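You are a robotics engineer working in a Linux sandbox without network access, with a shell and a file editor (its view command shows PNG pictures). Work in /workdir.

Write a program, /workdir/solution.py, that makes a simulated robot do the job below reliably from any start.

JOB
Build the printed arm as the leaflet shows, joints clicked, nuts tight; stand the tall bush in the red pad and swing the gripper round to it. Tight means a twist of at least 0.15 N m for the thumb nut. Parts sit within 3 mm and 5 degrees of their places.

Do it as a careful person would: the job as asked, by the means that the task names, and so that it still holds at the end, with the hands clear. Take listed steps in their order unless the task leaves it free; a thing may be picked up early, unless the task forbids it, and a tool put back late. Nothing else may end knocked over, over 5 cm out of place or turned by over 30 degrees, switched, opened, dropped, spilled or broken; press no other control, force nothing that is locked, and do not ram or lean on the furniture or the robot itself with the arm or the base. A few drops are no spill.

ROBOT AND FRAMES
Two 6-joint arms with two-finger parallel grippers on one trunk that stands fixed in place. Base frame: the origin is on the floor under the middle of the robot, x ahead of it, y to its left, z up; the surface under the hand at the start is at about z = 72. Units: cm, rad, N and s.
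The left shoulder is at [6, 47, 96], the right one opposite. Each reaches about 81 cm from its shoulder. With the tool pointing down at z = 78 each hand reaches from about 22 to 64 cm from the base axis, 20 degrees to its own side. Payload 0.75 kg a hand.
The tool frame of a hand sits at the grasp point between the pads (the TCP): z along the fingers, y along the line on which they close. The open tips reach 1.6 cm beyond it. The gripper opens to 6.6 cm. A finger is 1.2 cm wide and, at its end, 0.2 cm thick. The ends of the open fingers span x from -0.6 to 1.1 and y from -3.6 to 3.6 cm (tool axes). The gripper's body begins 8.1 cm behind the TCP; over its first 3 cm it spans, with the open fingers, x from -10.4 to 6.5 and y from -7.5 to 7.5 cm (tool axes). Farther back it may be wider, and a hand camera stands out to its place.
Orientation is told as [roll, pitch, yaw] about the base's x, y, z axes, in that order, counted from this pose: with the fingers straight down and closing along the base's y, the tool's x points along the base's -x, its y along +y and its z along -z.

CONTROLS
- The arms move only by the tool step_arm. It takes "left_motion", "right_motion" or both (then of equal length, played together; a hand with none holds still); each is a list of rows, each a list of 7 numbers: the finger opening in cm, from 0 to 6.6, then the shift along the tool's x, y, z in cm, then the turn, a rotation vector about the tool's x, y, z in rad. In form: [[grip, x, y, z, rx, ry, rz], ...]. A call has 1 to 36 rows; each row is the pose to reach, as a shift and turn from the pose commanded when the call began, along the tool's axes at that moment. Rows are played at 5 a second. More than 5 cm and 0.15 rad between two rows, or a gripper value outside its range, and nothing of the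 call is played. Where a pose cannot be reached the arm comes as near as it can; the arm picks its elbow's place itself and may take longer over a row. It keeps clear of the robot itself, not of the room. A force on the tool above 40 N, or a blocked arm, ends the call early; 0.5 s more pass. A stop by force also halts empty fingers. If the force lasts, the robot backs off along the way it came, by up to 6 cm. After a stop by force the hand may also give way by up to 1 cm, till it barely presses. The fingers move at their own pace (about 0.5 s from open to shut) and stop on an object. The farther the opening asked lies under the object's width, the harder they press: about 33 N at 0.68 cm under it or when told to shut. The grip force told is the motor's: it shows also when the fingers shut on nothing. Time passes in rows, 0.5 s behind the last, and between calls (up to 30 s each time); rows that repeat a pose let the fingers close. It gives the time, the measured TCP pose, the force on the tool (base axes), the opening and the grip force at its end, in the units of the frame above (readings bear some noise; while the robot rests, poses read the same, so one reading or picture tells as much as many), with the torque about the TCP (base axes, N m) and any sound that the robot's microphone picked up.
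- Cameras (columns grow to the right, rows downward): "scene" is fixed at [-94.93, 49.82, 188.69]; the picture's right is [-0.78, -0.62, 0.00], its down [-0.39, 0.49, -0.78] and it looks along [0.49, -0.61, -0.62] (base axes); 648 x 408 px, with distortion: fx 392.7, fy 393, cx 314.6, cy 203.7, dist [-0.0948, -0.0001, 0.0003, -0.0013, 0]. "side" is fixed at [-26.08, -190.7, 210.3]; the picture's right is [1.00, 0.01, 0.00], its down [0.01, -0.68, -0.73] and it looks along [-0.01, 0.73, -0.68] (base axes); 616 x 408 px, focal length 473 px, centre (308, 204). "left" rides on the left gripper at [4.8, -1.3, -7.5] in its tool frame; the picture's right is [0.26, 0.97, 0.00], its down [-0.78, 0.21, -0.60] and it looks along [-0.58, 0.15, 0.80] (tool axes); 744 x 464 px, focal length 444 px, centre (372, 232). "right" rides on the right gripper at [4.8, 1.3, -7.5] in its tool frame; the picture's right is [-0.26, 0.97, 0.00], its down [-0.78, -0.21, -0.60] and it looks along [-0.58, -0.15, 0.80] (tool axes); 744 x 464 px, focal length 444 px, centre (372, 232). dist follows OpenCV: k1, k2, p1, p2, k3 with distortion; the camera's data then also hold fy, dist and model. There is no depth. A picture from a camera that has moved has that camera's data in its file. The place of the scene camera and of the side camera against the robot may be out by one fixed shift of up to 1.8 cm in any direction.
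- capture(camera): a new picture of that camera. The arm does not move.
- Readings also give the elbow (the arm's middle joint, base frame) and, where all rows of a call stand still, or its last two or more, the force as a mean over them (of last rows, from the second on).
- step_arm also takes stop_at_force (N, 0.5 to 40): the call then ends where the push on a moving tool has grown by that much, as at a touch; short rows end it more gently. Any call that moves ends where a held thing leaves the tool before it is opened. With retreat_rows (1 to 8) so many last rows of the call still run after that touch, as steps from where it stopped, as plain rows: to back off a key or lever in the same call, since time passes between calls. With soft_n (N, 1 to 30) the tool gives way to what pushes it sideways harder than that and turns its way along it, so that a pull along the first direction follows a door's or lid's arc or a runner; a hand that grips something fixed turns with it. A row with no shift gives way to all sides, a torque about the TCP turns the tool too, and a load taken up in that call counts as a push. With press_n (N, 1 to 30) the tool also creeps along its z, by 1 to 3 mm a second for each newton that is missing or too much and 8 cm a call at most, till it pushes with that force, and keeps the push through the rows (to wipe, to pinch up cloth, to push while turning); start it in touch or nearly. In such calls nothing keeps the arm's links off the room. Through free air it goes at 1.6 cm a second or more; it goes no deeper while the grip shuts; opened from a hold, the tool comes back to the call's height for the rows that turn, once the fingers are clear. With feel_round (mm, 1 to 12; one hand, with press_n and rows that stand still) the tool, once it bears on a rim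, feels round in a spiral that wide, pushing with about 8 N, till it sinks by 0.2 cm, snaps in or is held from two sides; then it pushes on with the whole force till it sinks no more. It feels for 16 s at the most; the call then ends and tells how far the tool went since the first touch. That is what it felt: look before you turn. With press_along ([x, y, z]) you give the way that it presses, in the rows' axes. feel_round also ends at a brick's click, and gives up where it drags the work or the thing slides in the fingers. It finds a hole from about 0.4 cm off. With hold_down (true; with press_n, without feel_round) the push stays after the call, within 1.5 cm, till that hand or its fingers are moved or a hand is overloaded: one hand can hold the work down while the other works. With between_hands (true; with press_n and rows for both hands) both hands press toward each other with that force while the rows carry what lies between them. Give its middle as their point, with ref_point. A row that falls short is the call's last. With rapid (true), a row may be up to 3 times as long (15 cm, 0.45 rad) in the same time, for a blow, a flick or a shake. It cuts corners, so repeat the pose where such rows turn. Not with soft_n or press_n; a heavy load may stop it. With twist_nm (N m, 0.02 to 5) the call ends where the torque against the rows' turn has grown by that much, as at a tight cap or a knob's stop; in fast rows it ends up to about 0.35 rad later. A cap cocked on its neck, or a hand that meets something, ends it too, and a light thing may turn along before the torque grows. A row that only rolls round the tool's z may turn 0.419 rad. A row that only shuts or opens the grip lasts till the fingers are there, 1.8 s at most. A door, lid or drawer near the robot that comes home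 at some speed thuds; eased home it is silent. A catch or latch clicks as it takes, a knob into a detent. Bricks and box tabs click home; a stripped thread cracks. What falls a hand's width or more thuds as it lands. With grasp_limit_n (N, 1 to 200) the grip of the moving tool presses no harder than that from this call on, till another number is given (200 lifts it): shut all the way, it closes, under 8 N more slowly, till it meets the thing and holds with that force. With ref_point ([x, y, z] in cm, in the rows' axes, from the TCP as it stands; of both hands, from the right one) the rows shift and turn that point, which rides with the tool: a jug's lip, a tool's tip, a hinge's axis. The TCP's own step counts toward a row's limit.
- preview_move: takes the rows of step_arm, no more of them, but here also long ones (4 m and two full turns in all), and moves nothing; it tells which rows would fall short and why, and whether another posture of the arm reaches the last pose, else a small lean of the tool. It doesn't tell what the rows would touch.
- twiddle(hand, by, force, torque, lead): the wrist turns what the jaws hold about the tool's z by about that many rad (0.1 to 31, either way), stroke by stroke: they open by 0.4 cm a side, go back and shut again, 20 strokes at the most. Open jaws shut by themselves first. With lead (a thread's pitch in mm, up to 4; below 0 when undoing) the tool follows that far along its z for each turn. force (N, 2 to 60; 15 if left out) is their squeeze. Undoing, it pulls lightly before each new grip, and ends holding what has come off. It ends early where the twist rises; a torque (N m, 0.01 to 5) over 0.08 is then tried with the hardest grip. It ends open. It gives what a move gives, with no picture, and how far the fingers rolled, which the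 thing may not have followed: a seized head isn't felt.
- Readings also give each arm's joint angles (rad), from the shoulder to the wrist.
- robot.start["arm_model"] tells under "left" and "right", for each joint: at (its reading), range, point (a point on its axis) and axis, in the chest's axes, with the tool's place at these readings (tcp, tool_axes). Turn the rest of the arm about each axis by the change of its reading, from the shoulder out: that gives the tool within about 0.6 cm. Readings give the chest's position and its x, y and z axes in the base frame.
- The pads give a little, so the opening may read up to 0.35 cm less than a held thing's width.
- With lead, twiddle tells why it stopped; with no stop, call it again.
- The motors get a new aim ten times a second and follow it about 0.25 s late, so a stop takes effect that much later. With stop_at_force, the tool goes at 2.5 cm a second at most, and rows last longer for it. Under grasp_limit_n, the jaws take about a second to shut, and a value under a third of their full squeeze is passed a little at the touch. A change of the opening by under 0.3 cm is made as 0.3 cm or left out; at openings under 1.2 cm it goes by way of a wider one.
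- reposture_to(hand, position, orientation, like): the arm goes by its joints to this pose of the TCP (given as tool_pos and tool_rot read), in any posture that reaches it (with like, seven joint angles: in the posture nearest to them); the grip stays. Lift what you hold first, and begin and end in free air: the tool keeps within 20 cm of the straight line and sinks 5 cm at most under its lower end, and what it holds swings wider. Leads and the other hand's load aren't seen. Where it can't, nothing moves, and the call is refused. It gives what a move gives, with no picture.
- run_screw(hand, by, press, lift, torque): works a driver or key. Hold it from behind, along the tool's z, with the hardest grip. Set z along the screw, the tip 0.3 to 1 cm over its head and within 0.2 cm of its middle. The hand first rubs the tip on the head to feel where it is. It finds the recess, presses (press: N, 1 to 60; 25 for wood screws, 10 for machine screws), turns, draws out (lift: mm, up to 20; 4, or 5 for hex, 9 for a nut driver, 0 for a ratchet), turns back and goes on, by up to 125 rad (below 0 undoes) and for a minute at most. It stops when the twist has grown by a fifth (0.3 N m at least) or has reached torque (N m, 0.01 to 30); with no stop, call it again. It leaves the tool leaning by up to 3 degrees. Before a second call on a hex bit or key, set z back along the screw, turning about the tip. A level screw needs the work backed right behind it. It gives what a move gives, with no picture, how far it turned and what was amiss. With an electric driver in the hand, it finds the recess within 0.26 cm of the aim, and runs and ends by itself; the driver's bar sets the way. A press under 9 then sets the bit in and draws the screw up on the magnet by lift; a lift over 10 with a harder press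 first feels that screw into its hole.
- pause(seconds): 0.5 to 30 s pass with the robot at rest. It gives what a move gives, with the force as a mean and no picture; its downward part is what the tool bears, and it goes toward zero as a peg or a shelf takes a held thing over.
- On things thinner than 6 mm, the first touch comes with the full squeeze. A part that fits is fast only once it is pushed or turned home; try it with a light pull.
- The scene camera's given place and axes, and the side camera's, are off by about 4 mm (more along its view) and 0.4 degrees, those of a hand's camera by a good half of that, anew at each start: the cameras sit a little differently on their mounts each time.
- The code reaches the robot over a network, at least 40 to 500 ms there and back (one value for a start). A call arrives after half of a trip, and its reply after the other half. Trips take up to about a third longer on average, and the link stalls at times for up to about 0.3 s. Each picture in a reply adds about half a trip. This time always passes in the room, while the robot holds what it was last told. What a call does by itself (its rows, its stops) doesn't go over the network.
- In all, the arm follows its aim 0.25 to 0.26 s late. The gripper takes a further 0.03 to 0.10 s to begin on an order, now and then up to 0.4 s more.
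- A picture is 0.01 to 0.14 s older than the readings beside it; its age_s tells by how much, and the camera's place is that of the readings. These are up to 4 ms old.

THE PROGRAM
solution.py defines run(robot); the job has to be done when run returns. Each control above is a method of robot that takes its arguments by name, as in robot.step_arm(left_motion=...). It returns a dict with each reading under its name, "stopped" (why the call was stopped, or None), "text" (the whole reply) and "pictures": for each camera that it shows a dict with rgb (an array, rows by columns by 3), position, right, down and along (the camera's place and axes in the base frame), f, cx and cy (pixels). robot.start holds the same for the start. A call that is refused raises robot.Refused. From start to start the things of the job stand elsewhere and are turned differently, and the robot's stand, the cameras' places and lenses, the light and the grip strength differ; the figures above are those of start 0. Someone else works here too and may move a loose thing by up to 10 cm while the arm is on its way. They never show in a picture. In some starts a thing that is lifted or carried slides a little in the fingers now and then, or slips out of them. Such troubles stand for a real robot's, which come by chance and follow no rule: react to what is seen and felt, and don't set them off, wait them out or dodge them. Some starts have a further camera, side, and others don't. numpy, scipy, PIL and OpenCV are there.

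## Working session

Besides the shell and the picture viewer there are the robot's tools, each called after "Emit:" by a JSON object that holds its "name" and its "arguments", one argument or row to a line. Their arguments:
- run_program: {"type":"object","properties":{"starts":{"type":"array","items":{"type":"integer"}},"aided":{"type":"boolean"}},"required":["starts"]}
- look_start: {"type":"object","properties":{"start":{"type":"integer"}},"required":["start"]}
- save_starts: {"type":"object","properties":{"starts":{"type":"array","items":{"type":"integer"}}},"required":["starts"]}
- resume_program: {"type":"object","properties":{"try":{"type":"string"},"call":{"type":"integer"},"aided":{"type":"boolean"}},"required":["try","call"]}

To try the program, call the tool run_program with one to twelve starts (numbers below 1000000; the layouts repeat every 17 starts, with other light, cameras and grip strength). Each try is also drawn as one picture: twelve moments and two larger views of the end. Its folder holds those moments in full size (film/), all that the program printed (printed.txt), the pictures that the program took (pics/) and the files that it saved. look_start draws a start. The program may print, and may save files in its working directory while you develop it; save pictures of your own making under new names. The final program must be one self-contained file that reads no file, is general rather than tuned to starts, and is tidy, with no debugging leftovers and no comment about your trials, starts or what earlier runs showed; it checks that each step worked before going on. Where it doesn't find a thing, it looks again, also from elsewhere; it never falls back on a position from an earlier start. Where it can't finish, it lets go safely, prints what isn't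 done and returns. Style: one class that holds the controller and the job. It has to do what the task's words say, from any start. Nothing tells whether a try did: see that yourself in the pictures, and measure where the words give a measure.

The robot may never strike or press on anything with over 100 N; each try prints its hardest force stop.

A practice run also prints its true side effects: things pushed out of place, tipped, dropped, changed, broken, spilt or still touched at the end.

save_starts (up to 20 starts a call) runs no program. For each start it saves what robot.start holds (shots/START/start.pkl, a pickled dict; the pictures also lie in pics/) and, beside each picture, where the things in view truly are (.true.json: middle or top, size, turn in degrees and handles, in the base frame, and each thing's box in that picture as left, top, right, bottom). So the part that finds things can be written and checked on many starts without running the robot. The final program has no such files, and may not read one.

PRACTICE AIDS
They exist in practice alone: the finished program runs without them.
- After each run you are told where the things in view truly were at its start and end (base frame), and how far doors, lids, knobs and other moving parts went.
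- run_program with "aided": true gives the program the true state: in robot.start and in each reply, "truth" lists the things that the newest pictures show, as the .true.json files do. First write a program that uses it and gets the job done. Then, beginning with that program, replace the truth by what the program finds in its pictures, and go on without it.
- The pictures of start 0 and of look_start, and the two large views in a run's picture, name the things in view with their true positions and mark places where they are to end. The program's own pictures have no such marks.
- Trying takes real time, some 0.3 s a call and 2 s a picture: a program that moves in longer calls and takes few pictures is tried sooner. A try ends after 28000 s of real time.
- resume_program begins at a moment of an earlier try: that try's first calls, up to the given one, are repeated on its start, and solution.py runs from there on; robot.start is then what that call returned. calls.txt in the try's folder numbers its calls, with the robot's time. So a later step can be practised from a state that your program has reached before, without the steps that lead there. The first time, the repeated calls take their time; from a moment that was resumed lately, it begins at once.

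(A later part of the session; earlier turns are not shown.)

```bash
cd /workdir; awk '/picked upper arm/,/released forearm/' runs/044_start110/log.txt | grep -v "adv\|CHECK" | cut -c1-150 | head -50; awk '/picked upper arm/,/released forearm/' runs/044_start114/log.txt | grep -v "adv\|CHECK" | cut -c1-150 | head -40
```

```text
1194 2228   above [-1.5 -0.1 18.3  0.1 -0.5 -0.4] sd [0.4 0.3 0.2 0.3 0.3 0.4] hub 0.8 [47.9, -5.1, 96.3] y-75.0 t90
1201 2239   lowered [-5.9 -0.3 10.6 -0.1  0.5  0.1] 
1202 2240   bear 2 [-6.1 -0.3 10.7 -0.   0.5 -0. ] F [-10.  -3.  -1.]
1205 2242   looked [-5.8  1.6 11.4  0.  -0.4 -0.7] sd [0.5 0.7 0.3 0.4 0.3 0.4] hub 0.7 [48.4, -4.6, 96.5] y-75.0 t90
1211 2256   above [ 3.4  1.  20.  -0.7  0.2 -0. ] sd [0.5 0.3 0.2 0.3 0.3 0.5] hub 0.7 [47.9, -5.7, 96.4] y-75.0 t89
1216 2264   lowered [ 0.4 -0.1  6.9 -0.  -0.1 -0. ] 
1217 2266   bear 2 [ 0.5  0.2  5.8 -0.1  0.2 -0.2] F [-6. -3.  0.]
1218 2267   bear 2 [ 0.4  0.2  5.7  0.   0.2 -0.2] F [-8. -7.  0.]
1219 2268   bear 5 [ 0.6  0.2  5.4  0.1  0.1 -0.4] F [-8. -5.  2.]
1220 2270   bear 10 [ 0.6  0.5  4.2  0.2  0.1 -0.7] F [-12.  -7.   1.]
1221 2271   bear 10 [ 0.7  0.5  4.   0.2  0.1 -0.7] F [-12.  -5.   1.]
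1224 2274   looked [ 1.1  0.1  4.8  0.6  0.5 -1.1] sd [0.9 0.3 0.4 0.4 0.5 0.5] hub 0.6 [49.3, -5.0, 96.3] y-75.0 t90
1225 2279   bear 10 [ 1.2 -0.4  2.6 -0.   0.  -0.8] F [-10.  -3.  -1.]
1226 2280   bear 10 [ 1.2 -0.3  2.3 -0.   0.  -0.8] F [-14.  -7.   0.]
1227 2282   bear 13 [ 0.8 -0.   1.5 -0.1  0.  -1. ] F [-17.  -7.   1.]
1228 2283   bear 13 [ 0.8 -0.1  1.3 -0.1  0.1 -1.1] F [-18.  -5.   1.]
1229 2287   rock 13 [ 1.  -0.7 -0.9  0.1 -0.1 -0.8] F [-10.   1.  -4.]
1230 2289   bear 16 [ 0.7 -0.5 -1.2  0.1 -0.1 -0.8] F [-25. -10.   1.]
1231 2293    ! step_arm heard: snap ['heard']
1231 2293   rock 16 [ 0.9 -0.2 -3.5  0.1 -0.  -0.8] F [-13.   2.  -1.]
1234 2295   looked [ 0.7 -0.   0.   0.5  0.5 -1.3] sd [1.  0.4 0.4 0.5 0.6 0.5] hub 0.9 [49.8, -4.9, 96.2] y-74.0 t90
1238 2302   released [-0.  -0.  -0.2  0.3  0.9 -1.8] sd [0.4 0.2 0.3 0.4 0.5 0.4] hub 0.9 [49.8, -4.9, 96.2] y-74.0 t90
1238 2302   score 0.67 [-0.  -0.  -0.2  0.3  0.9 -1.8] 
1238 2302   plan  forearm to upper arm 2.8 right w3.0 t0 r0
1251 2330   picked  open 2.88 inhand [-0.2  0.5  1.4 -0.4  0.1  1.2]
1262 2355   above [-0.   1.2 28.   0.3  0.1 -0.4] sd [0.2 0.3 0.2 0.2 0.3 0.2] hub 1.0 [48.1, -11.5, 88.9] y-74.0 t91
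1266 2362   lowered [ 0.4 -0.3 16.1 -0.3  0.1  0.1] 
1267 2364   bear 2 [ 0.5  0.5 14.  -0.3  0.  -0.3] F [-4. -6.  2.]
1268 2365   bear 2 [ 0.4  0.7 13.8 -0.3  0.1 -0.3] F [-8. -8.  2.]
1269 2367   bear 5 [ 0.7  0.8 11.5 -0.2  0.2 -0.4] F [-7. -7.  2.]
1270 2368   bear 5 [ 0.5  0.9  9.8 -0.1 -0.  -0.6] F [-10.  -7.   2.]
1271 2370   bear 5 [ 0.6  0.8  7.9 -0.1 -0.1 -0.6] F [-10.  -8.   2.]
1272 2371   bear 5 [ 0.4  0.8  6.  -0.2 -0.1 -0.6] F [-9. -8.  2.]
1273 2372   bear 5 [ 0.7  0.7  4.6 -0.2 -0.2 -0.7] F [-9. -8.  2.]
1274 2373   bear 5 [ 0.4  0.7  2.7 -0.2 -0.2 -0.7] F [-10.  -8.   1.]
1275 2375   bear 5 [ 0.5  0.6  1.1 -0.2 -0.2 -0.7] F [-11.  -7.   1.]
1276 2376   bear 5 [ 0.6  0.5 -0.1 -0.2 -0.1 -0.7] F [-14. -12.   2.]
1277 2377   bear 5 [ 0.5  0.3 -0.6 -0.2 -0.2 -0.7] F [-19. -15.   2.]
1278 2379   bear 10 [ 0.4  0.2 -1.5 -0.3  0.  -0.7] F [-20. -15.   4.]
1279 2380   bear 10 [ 0.5  0.2 -1.7 -0.2 -0.1 -0.7] F [-24. -17.   4.]
1282 2381   looked [-0.   0.   1.2 -0.4 -0.7 -1.3] sd [0.2 0.2 0.3 0.3 0.4 0.2] hub 1.9 [50.7, -10.7, 88.8] y-74.0 t90
1283 2385    ! step_arm heard: snap ['heard']
1283 2385   bear 10 [ 0.3  0.2 -0.3 -0.4 -0.3 -1.1] F [-17.  -9.   1.]
1286 2387   looked [ 0.1  0.   0.2 -0.6  0.2 -1.4] sd [0.2 0.2 0.3 0.2 0.4 0.2] hub 1.8 [50.8, -10.7, 88.8] y-73.0 t90
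1290 2392   released [ 0.2 -0.1  0.4 -0.6 -0.2 -1.5] sd [0.2 0.2 0.3 0.2 0.4 0.2] hub 1.7 [50.8, -10.7, 88.8] y-74.0 t90
1354 2140   above [-1.5 -1.4 19.  -1.9 -0.2 -0.8] sd [0.6 0.4 0.2 0.3 0.3 0.5] hub -0.2 [47.8, -4.9, 96.2] y-76.0 t90
1358 2146   lowered [ 1.8  0.2  6.4 -0.  -0.  -0.3] 
1359 2147   bear 2 [ 2.3 -0.4  4.2 -0.5  0.1 -0.2] F [-2.  1. -3.]
1360 2148   bear 2 [ 2.1 -0.6  3.1 -0.6  0.3 -0.1] F [-7. -6. -0.]
1361 2149   bear 2 [ 1.9 -0.6  2.5 -0.8  0.4 -0.2] F [-10. -11.   1.]
1362 2150   bear 2 [ 1.5 -0.5  2.6 -0.8  0.2 -0.3] F [-8. -9.  1.]
1363 2151   bear 5 [ 1.7 -0.4  2.5 -0.9  0.1 -0.4] F [-10.  -8.  -0.]
1364 2153   bear 10 [ 2.7 -0.2  1.6 -1.1  0.1 -0.9] F [-15.  -8.  -0.]
1365 2154   bear 10 [ 2.6 -0.2  1.5 -1.2 -0.  -0.9] F [-17. -10.   0.]
1368 2156   looked [ 0.5 -0.1  2.3 -1.7  0.1 -0.6] sd [0.4 0.4 0.2 0.3 0.3 0.5] hub -0.5 [49.5, -4.9, 96.3] y-76.0 t89
1369 2160   bear 10 [ 1.7  0.2  1.5 -0.8  0.1 -0.7] F [-14.  -9.   2.]
1370 2161   bear 10 [ 1.7  0.2  1.3 -0.8  0.1 -0.7] F [-16. -12.   3.]
1371 2163   bear 13 [ 1.4  0.1  1.  -0.8  0.1 -0.8] F [-23. -15.   2.]
1372 2166    ! step_arm heard: snap ['heard']
1372 2166   rock 13 [ 1.6 -0.1 -1.4 -0.5  0.2 -0.3] F [-12.  -4.  -1.]
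1375 2168   looked [ 0.1  0.4 -0.2 -0.5 -0.1 -0.7] sd [0.3 0.4 0.2 0.4 0.3 0.5] hub -0.2 [49.7, -4.8, 96.3] y-75.0 t90
1379 2173   released [ 0.3 -0.  -0.2  0.2 -0.2 -0.7] sd [0.3 0.3 0.2 0.5 0.2 0.5] hub -0.2 [49.7, -4.8, 96.3] y-75.0 t90
1379 2173   score 0.73 [ 0.3 -0.  -0.2  0.2 -0.2 -0.7] 
1379 2173   plan  forearm to upper arm 2.8 right w3.0 t0 r0
1393 2200   picked  open 2.90 inhand [ 0.1 -0.2  2.2  0.  -0.5  0.6]
1404 2221   above [ 0.   1.6 27.6 -0.3  0.1 -0.5] sd [0.3 0.2 0.3 0.3 0.3 0.2] hub -0.2 [47.9, -11.5, 89.0] y-75.0 t90
1408 2227   lowered [ 1.4 -0.1 15.7  0.1 -0.1 -0.1] 
1409 2228   bear 2 [ 1.5  0.  13.5 -0.   0.1 -0. ] F [-2. -1. -2.]
1410 2229   bear 2 [ 1.5  0.7 11.5 -0.1  0.3 -0.3] F [-5. -6. -0.]
1411 2230   bear 2 [ 1.3  1.1 10.9 -0.2  0.2 -0.3] F [-6. -7.  1.]
1412 2231   bear 2 [ 1.2  1.1  9.8 -0.3  0.2 -0.3] F [-8. -8.  1.]
1413 2232   bear 2 [ 1.2  0.9  9.2 -0.4  0.2 -0.3] F [-7. -8.  1.]
1414 2233   bear 5 [ 1.6  1.1  6.9 -0.5  0.3 -0.2] F [-9. -9.  1.]
1415 2234   bear 5 [ 1.6  1.   5.  -0.5  0.2 -0.4] F [-9. -7.  0.]
1416 2236   bear 5 [ 1.6  1.1  3.2 -0.5  0.  -0.4] F [-9. -8.  1.]
1417 2236   bear 5 [ 1.7  0.9  1.6 -0.5  0.  -0.6] F [-10.  -7.   1.]
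1418 2238   bear 5 [ 1.7  0.8  0.1 -0.5  0.1 -0.6] F [-9. -8.  0.]
1419 2239   bear 5 [ 1.8  0.7 -0.4 -0.5  0.1 -0.6] F [-12. -10.   2.]
1420 2240   bear 10 [ 2.1  0.7 -1.5 -0.5  0.2 -0.5] F [-20. -16.   2.]
1421 2241   bear 10 [ 2.2  0.7 -1.9 -0.5  0.1 -0.5] F [-22. -17.   2.]
1424 2242   looked [ 0.   0.   1.2 -0.4 -0.8 -0.9] sd [0.2 0.2 0.3 0.3 0.4 0.2] hub 1.0 [50.7, -10.8, 88.9] y-75.0 t90
1425 2245    ! step_arm heard: snap ['heard']
1425 2245   bear 10 [ 1.   0.2 -0.  -0.4 -0.3 -0.6] F [-17. -10.  -2.]
1428 2247   looked [ 0.1  0.1  0.2 -0.5  0.1 -0.8] sd [0.2 0.2 0.3 0.2 0.4 0.2] hub 1.1 [50.8, -10.9, 88.9] y-74.0 t90
1432 2251   released [ 0.2 -0.1  0.1 -0.8  0.  -0.8] sd [0.2 0.2 0.3 0.2 0.4 0.2] hub 0.9 [50.8, -10.8, 88.9] y-74.0 t90
```

```bash
cd /workdir; ls; ls src dev | head -120; wc -l src/* solution.py
```

```text
__pycache__
crop.py
dev
lab.py
mk.sh
mont.py
pics
runs
shots
solution.py
src
start0
v
dev:
ba.py
ba0.pkl
ba1.pkl
ba2.pkl
ba3.pkl
camu.py
cfg.txt
du.py
e.py
e1.py
e10.py
e11.py
e12.py
e12lib.py
e13.py
e14.py
e15.py
e16.py
e17.py
e18.py
e2.py
e3.py
e4.py
e5.py
ed1.py
ed2.py
entries.py
entries2.py
final.py
geo.py
hand_try.py
harness.py
ld.py
lg.sh
lib0.py
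main.py
mock.py
mock3.py
models0.py
nut.sh
off.py
plot.py
resume.txt
rocks.py
shots.py
snaps.py
sub.py
t1.py
t10.py
t11.py
t12.py
t13.py
t2.py
t20.py
t21.py
t22.py
t23.py
t24.py
t24b.py
t25.py
t26.py
t27.py
t28.py
t29.py
t3.py
t30.py
t31.py
t32.py
t33.py
t34.py
t35.py
t36.py
t37.py
t38.py
t39.py
t4.py
t40.py
t41.py
t42.py
t43.py
t44.py
t45.py
t46.py
t47.py
t48.py
t49.py
t5.py
t50.py
t51.py
t52.py
t53.py
t54.py
t55.py
t56.py
t57.py
t58.py
t59.py
t6.py
t60.py
t61.py
t62.py
t63.py
t64.py
t65.py
t7.py
t8.py
t9.py

src:
p1.py
p2.py
p3.py
p4.py
p5.py
p6.py
   477 src/p1.py
   363 src/p2.py
   322 src/p3.py
   227 src/p4.py
   299 src/p5.py
   623 src/p6.py
  2272 solution.py
  4583 total
```

```bash
cd /workdir; cat src/p6*
```

```text
    # -------------------------------------------------------------- putting things in place

    def miss(self, task):
        """The twist from a seat to its thing."""
        return twist_of(inverse(task.seat) @ self.between(task.parent, task.name))

    def tool_for(self, task, height):
        """The tool's pose that brings a held thing to a height above its seat."""
        return self.pose(task.parent) @ task.seat @ shift(z=height) @ self.between(task.name, task.hand)

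    def watch(self, task, hands=None):
        """Looks with the cameras that attend a task; gives the best score of its thing."""
        best = 0
        for hand in hands or task.eyes:
            view = self.snap(hand)
            if self.borne(task.parent):
                self.find_hub(view)
            best = max(best, self.study(view, [task.parent, task.name]).get(task.name, 0))
        return best

    def post(self, task, name, *others):
        """Brings the other hand's camera to where it best sees how a thing stands to others."""
        pose = self.outlook(OTHER[task.hand], name, others)
        task.eyes = [task.hand]
        if pose is not None:
            with suppress(Setback):
                self.travel(OTHER[task.hand], pose, OPEN, insist=False)
                task.eyes.append(OTHER[task.hand])
                self.watch(task, task.eyes[1:])
        if self.nodes[task.name].lost:
            raise Setback(f"the {kind_of(task.name)} has fallen")

    def lower(self, task, height, patience=4, aside=(0, 0, 0), wary=False):
        axis = -(self.pose(task.parent) @ task.seat)[:3, 2]
        goal = shift(*aside) @ self.tool_for(task, 0)
        return self.advance(task.hand, goal, self.between(task.hand, task.name)[:3, 3], axis, height, patience, wary)

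    def upstream(self, task):
        """A small shift against the way in which the soft waist lets a blocked thing slide aside."""
        seat = self.pose(task.parent) @ task.seat
        soft = unit(np.cross(Z, seat[:3, 3] - self.arms[task.hand].shoulder))
        share = -soft @ seat[:3, 2]
        return 0.2 * share * (soft + share * seat[:3, 2])

    def meet(self, task, height):
        """Lowers a held thing into the mouth of its seat; False where it lands beside a level one, which gives way to a push."""
        level = abs((self.pose(task.parent) @ task.seat)[2, 2]) < 0.5
        entered = self.lower(task, height, 2 if level else 3, self.upstream(task), level)
        self.trace2(task, "lowered")
        return entered or not level or norm(self.miss(task)[:2]) < 0.15

    def jostle(self, task, amount=1.0):
        """Takes in that a touch may have turned the hub and shifted a thing in the jaws."""
        self.swivel(0, 0.02 * amount)
        if self.nodes[task.name].parent == task.hand:
            pinch = self.between(task.name, task.hand) @ shift(*PINCH)
            self.loosen(task.name, amount * np.array([0.05, 0.02, 0.05, 0.01, 0.03, 0.01]), pinch)

    def thrust(self, task, force):
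        """A push toward a seat; a level one leans the hub on its stop and spares the arm's soft waist."""
        way, point = -(self.pose(task.parent) @ task.seat)[:3, 2], self.pose(task.name)[:3, 3]
        if abs(way[2]) > 0.5:
            return force * way
        lever, soft = (np.cross(Z, point - axis) for axis in (self.pose("hub")[:3, 3], self.arms[task.hand].shoulder))
        push, across = force * (way + 0.5 * lever / (lever @ lever)), soft - (soft @ way) * way
        return push - (push @ soft - np.clip(push @ soft, -WAIST_TORQUE, WAIST_TORQUE)) * across / (across @ across)

    def rock(self, task, force):
        """Keeps pushing a held thing while it is tipped round in a shrinking spiral, so that it doesn't bind."""
        pose, tool = self.pose(task.name), self.tool_for(task, self.miss(task)[2] - 0.3)
        tips = [turn(size * np.array([np.cos(n), np.sin(n), 0])) for n, size in enumerate(np.linspace(0.045, 0, 14))]
        return self.sweep(task.hand, [pose @ tip @ inverse(pose) @ tool for tip in tips], self.arms[task.hand].rest, self.thrust(task, force), 0.2)

    def press(self, task, least, most):
        """Pushes a held thing toward its seat, harder each time that it stalls."""
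        forces = [force for force in (2, 5, *range(FIRM, 30, 3)) if least <= force <= most]
        for _ in range(30):
            height = self.miss(task)[2]
            reply = self.bear(task.hand, self.tool_for(task, height - 0.3), self.thrust(task, forces[0]), self.pose(task.name)[:3, 3])
            self.trace2(task, "bear %d" % forces[0], reply)
            if height - self.miss(task)[2] < 0.06:
                if most > FIRM and forces[0] >= most - 12 and not self.sounds and not reply["stopped"]:
                    reply = self.rock(task, forces[0])
                    self.trace2(task, "rock %d" % forces[0], reply)
                forces.pop(0)
            miss = self.miss(task)
            if not forces or self.sounds or reply["stopped"] or norm(miss[:2]) > 0.45 or miss[2] < -0.6:
                break
        self.bear(task.hand, self.pose(task.hand), 0 * Z, self.pose(task.name)[:3, 3], 0.3)
        if "pop" in self.sounds:
            raise RuntimeError(f"a joint came apart when the {task.kind} was pressed")
        self.jostle(task)
        self.loosen(task.name, [0, 0, min(0, self.miss(task)[2] + 0.15), 0, 0, 0])
        self.watch(task)
        self.trace2(task, "looked")

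    def slide_in(self, task, height, way):
        """Gets a held thing into a gap with sharp edges: sets it down short of the gap, leaning
        forward, and slides it along its line till its leading edge is caught and the rest follows."""
        seat = self.pose(task.parent) @ task.seat
        leaning, across = amended(task), np.cross(Z, way)
        if self.miss(task)[2] < height + 0.3:
            self.glide(task.hand, self.tool_for(task, height + 0.6))
        leaning.seat = shift(*task.seat[:3, 3] + height * Z - 0.17 * way) @ turn(0.08 * across) @ shift(z=-height)
        self.lower(leaning, height + 0.45)
        self.watch(task)
        self.trace2(task, "leaning")
        self.lower(leaning, height - 0.2, patience=2)
        leaning.seat = shift(*0.25 * way) @ leaning.seat
        for force in np.arange(0, 6, 0.6):
            miss = self.miss(task)
            self.trace2(task, "slide %.1f" % force)
            if miss[2] < height - 0.35 or miss[:3] @ way > 0.3:
                break
            leaning.seat = shift(*-0.6 * np.clip(miss[:3] @ across, -0.15, 0.15) * across) @ leaning.seat
            self.bear(task.hand, self.tool_for(leaning, miss[2] - 0.3), seat[:3, :3] @ (force * way - 3 * Z), self.pose(task.name)[:3, 3])
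        self.jostle(task)
        self.watch(task)
        self.trace2(task, "looked")
        self.bear(task.hand, self.pose(task.hand), 0 * Z, self.pose(task.name)[:3, 3], 0.3)
        return self.miss(task)[2] < height - 0.25

    def trace2(self, *values):
        pass

    def trace3(self, *values):
        pass

    def bring(self, task):
        """Carries a held thing to just above its seat."""
        self.park(OTHER[task.hand])
        self.travel(task.hand, self.tool_for(task, task.free + HOVER))
        self.check_hold(task.hand, task.name)

    def fits(self, task):
        """Whether a thing, as it now sits in the jaws, can still be brought to its seat."""
        joints = along(self.arms[task.hand].shoulder, [self.tool_for(task, height) for height in (0, task.free + 1.3)], self.joints(task.hand))
        return (min(slack(self.reading_for(task.hand, angles)) for angles in joints) > -0.05
                and self.room(task.hand, joints, self.obstacles()).min() > -0.03)

    def insert(self, task):
        """Carries a held thing to its seat, pushes it home and lets go."""
        self.bring(task)
        home, clicks = THREAD * ("nut" in task.kind), task.push > FIRM
        for attempt in range(6):
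            if self.borne(self.nodes[task.parent].parent):
                self.loosen(task.parent, [0.04, 0.04, 0.04, 0.006, 0.006, 0.006], shift(*task.seat[:3, 3]))
            if not attempt:
                self.post(task, task.name, task.parent)
            self.lower(task, task.free + 0.7)
            if self.watch(task) < GOOD / 2 and attempt:
                break
            if attempt or np.diag(self.doubt_between(task.parent, task.name))[:2].max() > 0.07 ** 2:
                self.post(task, task.name, task.parent)
            self.trace2(task, "above")
            self.sounds.clear()
            caught = all(any(self.slide_in(task, *ledge) for _ in range(4)) for ledge in task.ledges)
            if caught and self.meet(task, 0.3 if task.ledges else max(home + 0.1, task.free - 0.5)):
                self.press(task, 0, min(FIRM, task.push))
                if clicks and not self.sounds and self.miss(task)[2] < task.free - 0.35:
                    self.press(task, FIRM, task.push)
            miss = self.miss(task)
            if "snap" in self.sounds if clicks else miss[2] < home + (0.12 if home else 0.3) and norm(miss[:2]) < 0.3:
                return self.release(task)
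            self.glide(task.hand, self.tool_for(task, task.free + 1.3))
            self.jostle(task, 2)
            if not self.fits(task):
                break
        raise Setback(f"the {task.kind} doesn't go on")

    def lay(self, task):
        """Carries a held thing to a spot on the table and leaves it there."""
        task.eyes = [task.hand]
        self.sounds.clear()
        self.bring(task)
        self.lower(task, 0.1, patience=2)
        self.press(task, 0, task.push)
        self.release(task)

    def release(self, task):
        """Lets go of a thing at its seat, draws the hand back and looks whether the thing stays."""
        hand, name, node = task.hand, task.name, self.nodes[task.name]
        self.attach(name, task.parent)
        node.seat, self.rests[name] = task.seat, [node.kind.rest]
        self.grip(hand, min(OPEN, self.arms[hand].opening + 0.6))
        self.loosen(name, [0.05, 0.05, 0.1, 0.02, 0.02, 0.02])
        if task.parent == "table":
            pose = self.between("table", name)
            self.loosen(name, [0.1, 0.1, 0.2, 0.1, 0.1, 0.03])
            self.learn("table", name, shift(*pose[:2, 3]) @ turn(bearing(pose[:3, 0]) * Z) @ node.kind.rest,
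                       np.diag([0, 0, 1, 1, 1, 0] / ON_TABLE ** 2))
        self.glide(hand, self.pose(hand) @ shift(z=-4))
        score = self.watch(task)
        self.trace2(task, "released")
        self.trace2(task, "score %.2f" % score)
        if node.lost or score < GOOD and task.push <= FIRM:
            self.seek(task)

    def seek(self, task):
        """Looks over the table for a thing that doesn't show well at its seat."""
        pose = self.between(task.parent, task.name)
        self.lose(task.name)
        self.survey([task.name])
        if task.name in self.things():
            raise Setback(f"the {task.kind} has fallen")
        self.put(task.name, task.parent, pose, [0.1, 0.1, 0.1, 0.02, 0.02, 0.02])

    # -------------------------------------------------------------- nuts

    def strokes_for(self, name, point):
        """The hand, its tilt and the azimuths with which a nut at a point gets the longest stroke."""
        obstacles = self.obstacles([name])
        for spare, fewest in ((0.12, 7), (0.09, 7), (0.06, 5)):
            ways = []
            for hand, tilt in product(self.arms, np.radians([22, 30, 38, 46, 54, 60])):
                azimuths = bearing(point - self.arms[hand].shoulder) + np.radians(np.arange(72, -73, -6))
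                tools = np.array([pinching(point, azimuth, tilt) for azimuth in azimuths])
                costs = sum(self.ease(hand, shift(z=rise) @ tools, NUT_OPENING, obstacles, 0.27, spare) for rise in (0, 1.2))
                for span in np.split(np.arange(len(costs)), np.flatnonzero(costs == np.inf)):
                    span = span[costs[span] < np.inf]
                    if len(span) >= fewest:
                        ways.append((len(span) - 6 * tilt, hand, tilt, azimuths[span]))
            if ways:
                return max(ways, key=lambda way: way[0])[1:]
        raise RuntimeError(f"no room to turn the {kind_of(name)}")

    def sweep(self, hand, poses, rest, force=None, pace=1.0, grip=None):
        """Turns the tool through poses, with the joints' friction allowed for."""
        joints, point = self.joints(hand), carry(poses[0], PINCH)
        path = list(along(self.arms[hand].shoulder, poses, joints))
        corners = [self.reading_for(hand, angles) + rest + FRICTION * np.clip((angles - before) / 0.01, -1, 1)
                   + (0 if force is None else self.strain(hand, angles, force, point)) for before, angles in zip([joints] + path, path)]
        return self.follow(hand, corners, pace, grip, touching=force is not None, rapid=pace > 1)

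    def stroke(self, task, path, rest, stage, lean):
        """Turns a gripped nut along a path, stage by stage, while the hand leans the hub on its stop.

        Gives the twist after each stage, the poses that were gone through, and the angle about the
        hub's axis by which the hand was carried off, if that ended the stroke.
        """
        hand, twists = task.hand, []
        lever = np.cross(Z, (self.pose(task.name) - self.pose("hub"))[:3, 3])
        down = 3 if self.miss(task)[2] > THREAD - 0.1 else 1
        lean, start = lean * lever / (lever @ lever) - down * Z, carry(self.pose(hand), PINCH)
        for end in range(stage, len(path), stage):
            reply = self.sweep(hand, path[end - stage:end + 1], rest, lean, 1.8)
            twists.append(np.dot(reply[hand + "_moment"], path[end][:3, 2]) / path[end][2, 2])
            slid = carry(self.pose(hand), PINCH) - start
            if norm(slid[:2]) > DRAG:
                break
        self.arms[hand].rest = rest
        self.bear(hand, self.pose(hand), 0 * Z, self.pose(task.name)[:3, 3], 1.0)
        self.trace2(task, "end %s slid %s" % (np.round(twists, 2), (10 * slid).round(1)))
        return twists, end, slid @ lever / (lever @ lever) * (norm(slid[:2]) > DRAG)

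    def steady(self, hand, poses):
        """Has a hand hold the column, clear of the poses that the other will go through; gives its grip."""
        others = [body for pose in thin(np.array(poses), 6) for body in self.arm_bodies(OTHER[hand], pose)]
        grips = self.column_grips(hand)
        for grip in grips:
            grip.cost += 6 / max(0.01, self.room(hand, backward(self.arms[hand].shoulder, grip.tool)[None], others, 4.0, enough=4)[0])
        grip = min(grips, key=lambda grip: grip.cost, default=None)
        if grip and grip.cost < 10:
            self.take_column(grip)
            return grip

    def tighten(self, task):
        """Turns a nut down till several strokes running meet the twist of a tight nut, or well past its seat.

        The clamp gives under its nuts, so they get a stroke more.
        """
        name, node = task.name, self.nodes[task.name]
< truncated lines 274-364 >
...e_column(self, grip):
        self.grip(grip.hand, grip.grasp.opening)
        self.glide(grip.hand, self.pose(grip.hand) @ shift(z=-APPROACH))
        self.swivel(0, 0.02)

    def turning_grip(self, angle):
        """The grip on the column that turns it farthest toward an angle; its span tells how far."""
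        fixed = self.obstacles([name for name in self.things() if self.borne(name)])
        grips, angles = self.column_grips("left") + self.column_grips("right"), np.sign(angle) * np.arange(0, abs(angle) + 0.15, 0.07)
        for grip in grips:
            costs = self.ease(grip.hand, [self.swung(share, grip.tool) for share in angles], 5.0, fixed, 0.5, 0.11)
            grip.span = abs(angles[np.argmax(np.r_[costs[1:], np.inf] == np.inf)])
        if not grips:
            raise RuntimeError("no way to turn the hub")
        return min(grips, key=lambda grip: grip.cost - 20 * grip.span)

    def swing(self, to_go, tolerance, sight=()):
        """Turns the hub by the column till no angle is left to go; sight is what the other camera watches."""
        for _ in range(6):
            grip = self.turning_grip(to_go())
            hand, left = grip.hand, grip.span
            task = Record(hand=hand, name="column", parent="foot", eyes=[hand])
            self.trace2(task, "swing %s %.1f w%.1f t%.0f r%.0f span %.0f go %.1f" % (hand, grip.cost, grip.grasp.width, np.degrees(grip.grasp.tilt), grip.grasp.roll, np.degrees(left), np.degrees(to_go())))
            self.take_column(grip)
            for _ in range(12):
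                if sight and abs(to_go()) < 0.15 and len(task.eyes) == 1:
                    self.post(task, *sight)
                self.watch(task)
                if abs(to_go()) < tolerance / 2 or left < 0.02:
                    break
                angle, before = np.sign(to_go()) * min(abs(to_go()) - 0.1 * (abs(to_go()) > 0.2), left, 0.25), self.pose(hand)
                self.glide(hand, self.swung(angle, before), push=(0 * Z, 0 * Z))
                turned = twist_of(self.pose(hand) @ inverse(before))[5]
                left -= turned * np.sign(angle)
                self.swivel(turned, 0.015 + 0.05 * abs(turned))
                self.trace2(task, "swung %.1f %.1f go %.1f" % tuple(np.degrees([angle, turned, to_go()])))
            self.leave_column(grip)
            self.watch(task)
            self.trace2(task, "swing left %.1f" % np.degrees(to_go()))
            if abs(to_go()) < tolerance:
                return task
        raise Setback("the hub doesn't get to its angle")

    def bush_angle(self):
        """How far the hub has to turn to bring the middle of the gripper to the bush."""
        middle = np.mean([carry(self.between("hub", name), [0, -5.5, 0.6]) for name in ("finger 1", "finger 2")], 0)
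        return wrap(bearing(self.between("hub", "bush")[:3, 3]) - bearing(middle))

    # -------------------------------------------------------------- ways from the table to a seat

    def spare(self, kind_):
        return [name for name in self.things() if kind_of(name) == kind_ and self.loose(name)]

    def pickings(self, name):
        """The cost of picking a thing up, for each hand and number of a grasp with which that can be done."""
        pose, grasps, obstacles, found = self.pose(name), grasps_of(kind_of(name)), self.obstacles([name]), {}
        for hand in self.arms:
            costs = self.pick_costs(hand, name, [pose])[0]
            for n in np.flatnonzero(costs < np.inf):
                shut = [shift(z=0.4) @ pose @ grasps[n].entry @ shift(z=-back) for back in (0, 3)]
                found[hand, n] = costs[n] + 0.1 * self.ease(hand, shut, grasps[n].width, obstacles, 0.2).sum() + self.failures[kind_of(name), hand, n]
        return {key: cost for key, cost in found.items() if cost < np.inf}

    def seatings(self, name, step):
        """The ways straight to a step's seat, for each hand and number of a grasp that has one."""
        seat, ways = self.pose(step.parent) @ step.seat, {}
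        for hand, arm in self.arms.items():
            costs, turns = self.seat_costs(hand, name, seat, step.free)
            costs += 12 * max(0, step.push * abs(np.cross(seat[:3, 3] - arm.shoulder, seat[:3, 2])[2]) / WAIST_TORQUE - 1)
            for n in np.flatnonzero(costs < np.inf):
                ways[hand, n] = amended(step, seat=step.seat @ turns[n], cost=costs[n] + self.failures[step.kind, hand, n], passes=[])
        return ways

    def meeting(self, name, grasps):
        """The cost and the best pose of a thing for both hands to hold it at once."""
        left, right = grasps["left"].pose, grasps["right"].pose
        across = unit(right[:3, 2] - left[:3, 2])
        ahead = unit(np.cross(across, np.cross(left[:3, 2] + 0.01 * left[:3, 0], across)))
        inward = inverse(frame(ahead, across, np.cross(ahead, across), (left[:3, 3] + right[:3, 3]) / 2))
        poses = np.array([shift(x, 0, z) @ turn(yaw * Z) @ turn(pitch * Y) @ inward
                          for (x, z), yaw, pitch in product(((33, 84), (36, 92), (40, 100)), (-0.5, 0, 0.5), np.arange(-3, 3.2, 0.45))])
        body, obstacles = self.nodes[name].kind.body, self.obstacles([name])
        costs = sum(self.ease(hand, poses @ grasp.pose @ shift(z=-back), OPEN, obstacles, spare=0.15) / 2
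                    for hand, grasp in grasps.items() for back in (0, APPROACH)) + 0.05 * (poses[:, 2, 3] - 84)
        for grasp in grasps.values():
            lever = np.cross(body.centre - carry(grasp.pose, PINCH), grasp.pose[:3, 1])
            costs += np.abs(poses[:, 2, :3] @ lever)
        costs[np.min([gaps(body, inverse(place) @ poses, other, 3) for other, place in obstacles], 0) < 2.5] = np.inf
        return costs.min(), poses[np.argmin(costs)]

    def passings(self, name, costs, ways):
        """New ways that begin with passing a thing on from one of some grasps, each with its cost, to the other hand."""
        grasps, onward, found = grasps_of(kind_of(name)), costs_of(ways), {}
        for giver, taker in OTHER.items():
            firsts, seconds = thin(ranked(costs, giver), 24), thin(ranked(onward, taker), 24)
            if len(firsts) and len(seconds):
                pair = [[grasps[n] for n in which] for which in (firsts, seconds)]
                room = apart(*pair) if giver == "left" else apart(*pair[::-1]).T
                later = np.where(room > 0, 0.3 / (np.abs(room) + 0.2), np.inf) + [onward[taker, m] for m in seconds]
                total = later + [[costs[giver, n]] for n in firsts]
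                for flat in thin(np.argsort(total, None)[:min(200, np.sum(total < np.inf))], 24):
                    n, m = firsts[flat // len(seconds)], seconds[flat % len(seconds)]
                    cost, pose = self.meeting(name, {giver: grasps[n], taker: grasps[m]})
                    way = amended(ways[taker, m], cost=cost + REGRASP + later.flat[flat], passes=[(taker, m, pose)] + ways[taker, m].passes)
                    found = merged(found, {(giver, n): way})
        return found

    def free_spots(self, name, rest):
        """Poses on the table at which a thing rests well clear of all others."""
        sort, obstacles = self.nodes[name].kind, self.obstacles([name])
        middle = shift(*-carry(rest, sort.body.centre) * [1, 1, 0]) @ rest
        yaws = np.arange(12) * PI / 6
        poses = np.array([shift(x, y, TABLE) @ turn(yaw * Z) @ middle for x, y, yaw in product(range(30, 51, 5), range(-28, 22, 6), yaws)])
        room = np.min([gaps(sort.body, inverse(place) @ poses, body, 3) for body, place in obstacles], 0)
        return poses[room > 2.5]

    def layings(self, name, costs, ways):
        """New ways that begin with laying a thing, held in one of some grasps, on a spot from which a way leads on."""
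        grasps, spots = grasps_of(kind_of(name)), self.free_spots(name, self.nodes[name].kind.rest)
        costs, later = ({key: cost for key, cost in some.items() if grasps[key[1]].from_table} for some in (costs, costs_of(ways)))
        onward, found = np.full(len(spots), np.inf), {}
        for hand in self.arms:
            which = ranked(later, hand)[:12:2]
            totals = self.pick_costs(hand, name, spots, [grasps[n] for n in which]) + [later[hand, n] for n in which]
            onward = np.minimum(onward, np.min(totals, 1, initial=np.inf))
        good = np.argsort(onward)[:np.sum(onward < np.inf)]
        good = np.r_[good[:30], thin(good[30:], 50)]
        for hand in self.arms if len(good) else ():
            which = ranked(costs, hand)
            which = np.r_[which[:8], thin(which[8:], 12)]
            for n, totals in zip(which, self.pick_costs(hand, name, spots[good], [grasps[n] for n in which]).T + onward[good]):
                found[hand, n] = Record(cost=totals.min(), parent="table", seat=shift(z=-TABLE) @ spots[good[np.argmin(totals)]],
                                        free=0.3, push=2, passes=[])
        return merged(found)

    def plan(self, step):
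        """The best way toward a step: straight to the seat, else by a spot on the table or through the other hand.

        Where the part can't be gripped at all, the plan has no holds.
        """
        names, grasps = self.spare(step.kind), grasps_of(step.kind)
        ways, picks = self.seatings(names[0], step), {name: self.pickings(name) for name in names}
        if not ways:
            raise Setback(f"no way to the seat of the {step.kind}")
        name = min(names, key=lambda name: (cheapest(picks[name], ways)[0], -len(picks[name])))
        picks = picks[name]
        usual = {(hand, n): 0.5 * (grasp.cost + grasp.tilt) for hand in self.arms for n, grasp in enumerate(grasps) if grasp.from_table}
        for widen in (None, self.passings, self.layings) if picks else ():
            ways = merged(ways, widen(name, usual, ways)) if widen else ways
            if cheapest(picks, ways)[0] > min(picks.values()) + min(costs_of(ways).values()) + REGRASP:
                ways = merged(ways, self.layings(name, picks, ways))
            if cheapest(picks, ways)[0] == np.inf:
                ways = merged(ways, self.passings(name, picks, ways))
            cost, key = cheapest(picks, ways)
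            if key:
                holds = [(*key, None), *ways[key].passes]
                return amended(ways[key], kind=step.kind, name=name, cost=cost, holds=holds, hand=holds[-1][0])
        return Record(name=name, holds=[])

    # -------------------------------------------------------------- the job

    def gather(self):
        """Moves those parts to free spots that could hardly be gripped when their turn comes."""
        self.survey(NAMES)
        future = copy(self)
        future.nodes = {name: amended(node) for name, node in self.nodes.items()}
        future.state, future.doubt = self.state.copy(), self.doubt.copy()
        for step in takewhile(lambda step: future.spare(step.kind), STEPS):
            name = future.spare(step.kind)[0]
            if name in self.things() and len(future.pickings(name)) < 2:
                self.relocate(name, future.obstacles([name]))
            future.put(name, step.parent, step.seat, np.zeros(6))

    def dislodge(self, name):
        """Gets a thing out of a place where no usual grip reaches it; if need be, the hub is swung aside for that."""
        later = self.obstacles([name])
        if self.relocate(name, later) or self.shove(name):
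            return
        if self.borne("upper arm"):
            self.swing(lambda: -0.6 - self.hub_angle(), 0.2)
        if not (self.relocate(name, later) or self.shove(name)):
            raise RuntimeError(f"no way to hold the {kind_of(name)}")

    def fetch(self, step):
        """Finds a part for a step, and carries it on: to its seat, or to a better spot on the table."""
        if not self.spare(step.kind):
            self.survey([name for name in self.missing() if kind_of(name) == step.kind][:1])
        for name in self.spare(step.kind):
            if len(self.rests[name]) > 1:
                self.inspect(name)
        if not self.spare(step.kind):
            raise Setback(f"the {step.kind} isn't to be found")
        task = self.task = self.plan(step)
        if not task.holds:
            return self.dislodge(task.name)
        self.trace2(task, "plan")
        for hand, n, pose in task.holds:
            self.failures[step.kind, hand, n] += 1
            grasp = grasps_of(step.kind)[n]
            self.pick(hand, task.name, grasp) if pose is None else self.take_over(hand, task.name, grasp, pose)
        self.trace2(task, "picked")
        self.lay(task) if task.parent == "table" else self.insert(task)

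    def seated(self, step):
        """Whether the part that was last taken up is at a step's seat."""
        return self.task and self.nodes[self.task.name].parent == step.parent

    def mount(self, step):
        """Does a step of the leaflet, or what is left of it."""
        for _ in range(5):
            if not self.seated(step):
                if self.borne("column") and self.hub_angle() < (-0.2 if step.kind == "bush" else -0.09):
                    self.swing(lambda: -self.hub_angle(), 0.04)
                self.fetch(step)
        if not self.seated(step):
            raise Setback(f"the {step.kind} doesn't get to its seat")
        if "nut" in step.kind:
            self.tighten(self.task)

    def serve(self):
        """Swings the gripper round to the bush, and looks whether that still stands."""
        self.mount(STEPS[-1])
        self.task.eyes = self.swing(self.bush_angle, 0.015, ("bush", "finger 1", "finger 2")).eyes
        if len(self.task.eyes) > 1 and self.watch(self.task) < GOOD:
            self.seek(self.task)

    def persist(self, action, *arguments):
        """Does something; after a setback, frees the hands and tries again."""
        for attempt in range(6):
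            try:
                if attempt:
                    self.recover()
                return action(*arguments)
            except (Setback, self.robot.Refused) as setback:
                print("Setback:", setback)
                self.trace3(setback)
        raise RuntimeError("too many setbacks")

    def work(self):
        done = 0
        try:
            self.survey(NAMES, thorough=True)
            if "stand" not in self.nodes:
                raise RuntimeError("the stand isn't to be found")
            self.persist(self.gather)
            for step in STEPS:
                self.task = None
                self.failures.clear()
                self.persist(self.mount, step)
                done += 1
            self.persist(self.serve)
            print("The arm is built, and its gripper is at the bush.")
        except Exception as trouble:
            print(f"Stopped: {trouble}. Not done:", *(step.kind + "," for step in STEPS[done:]), "the swing to the bush.")
        with suppress(Exception):
            self.persist(self.recover)


def run(robot):
    ArmBuilder(robot).work()
```

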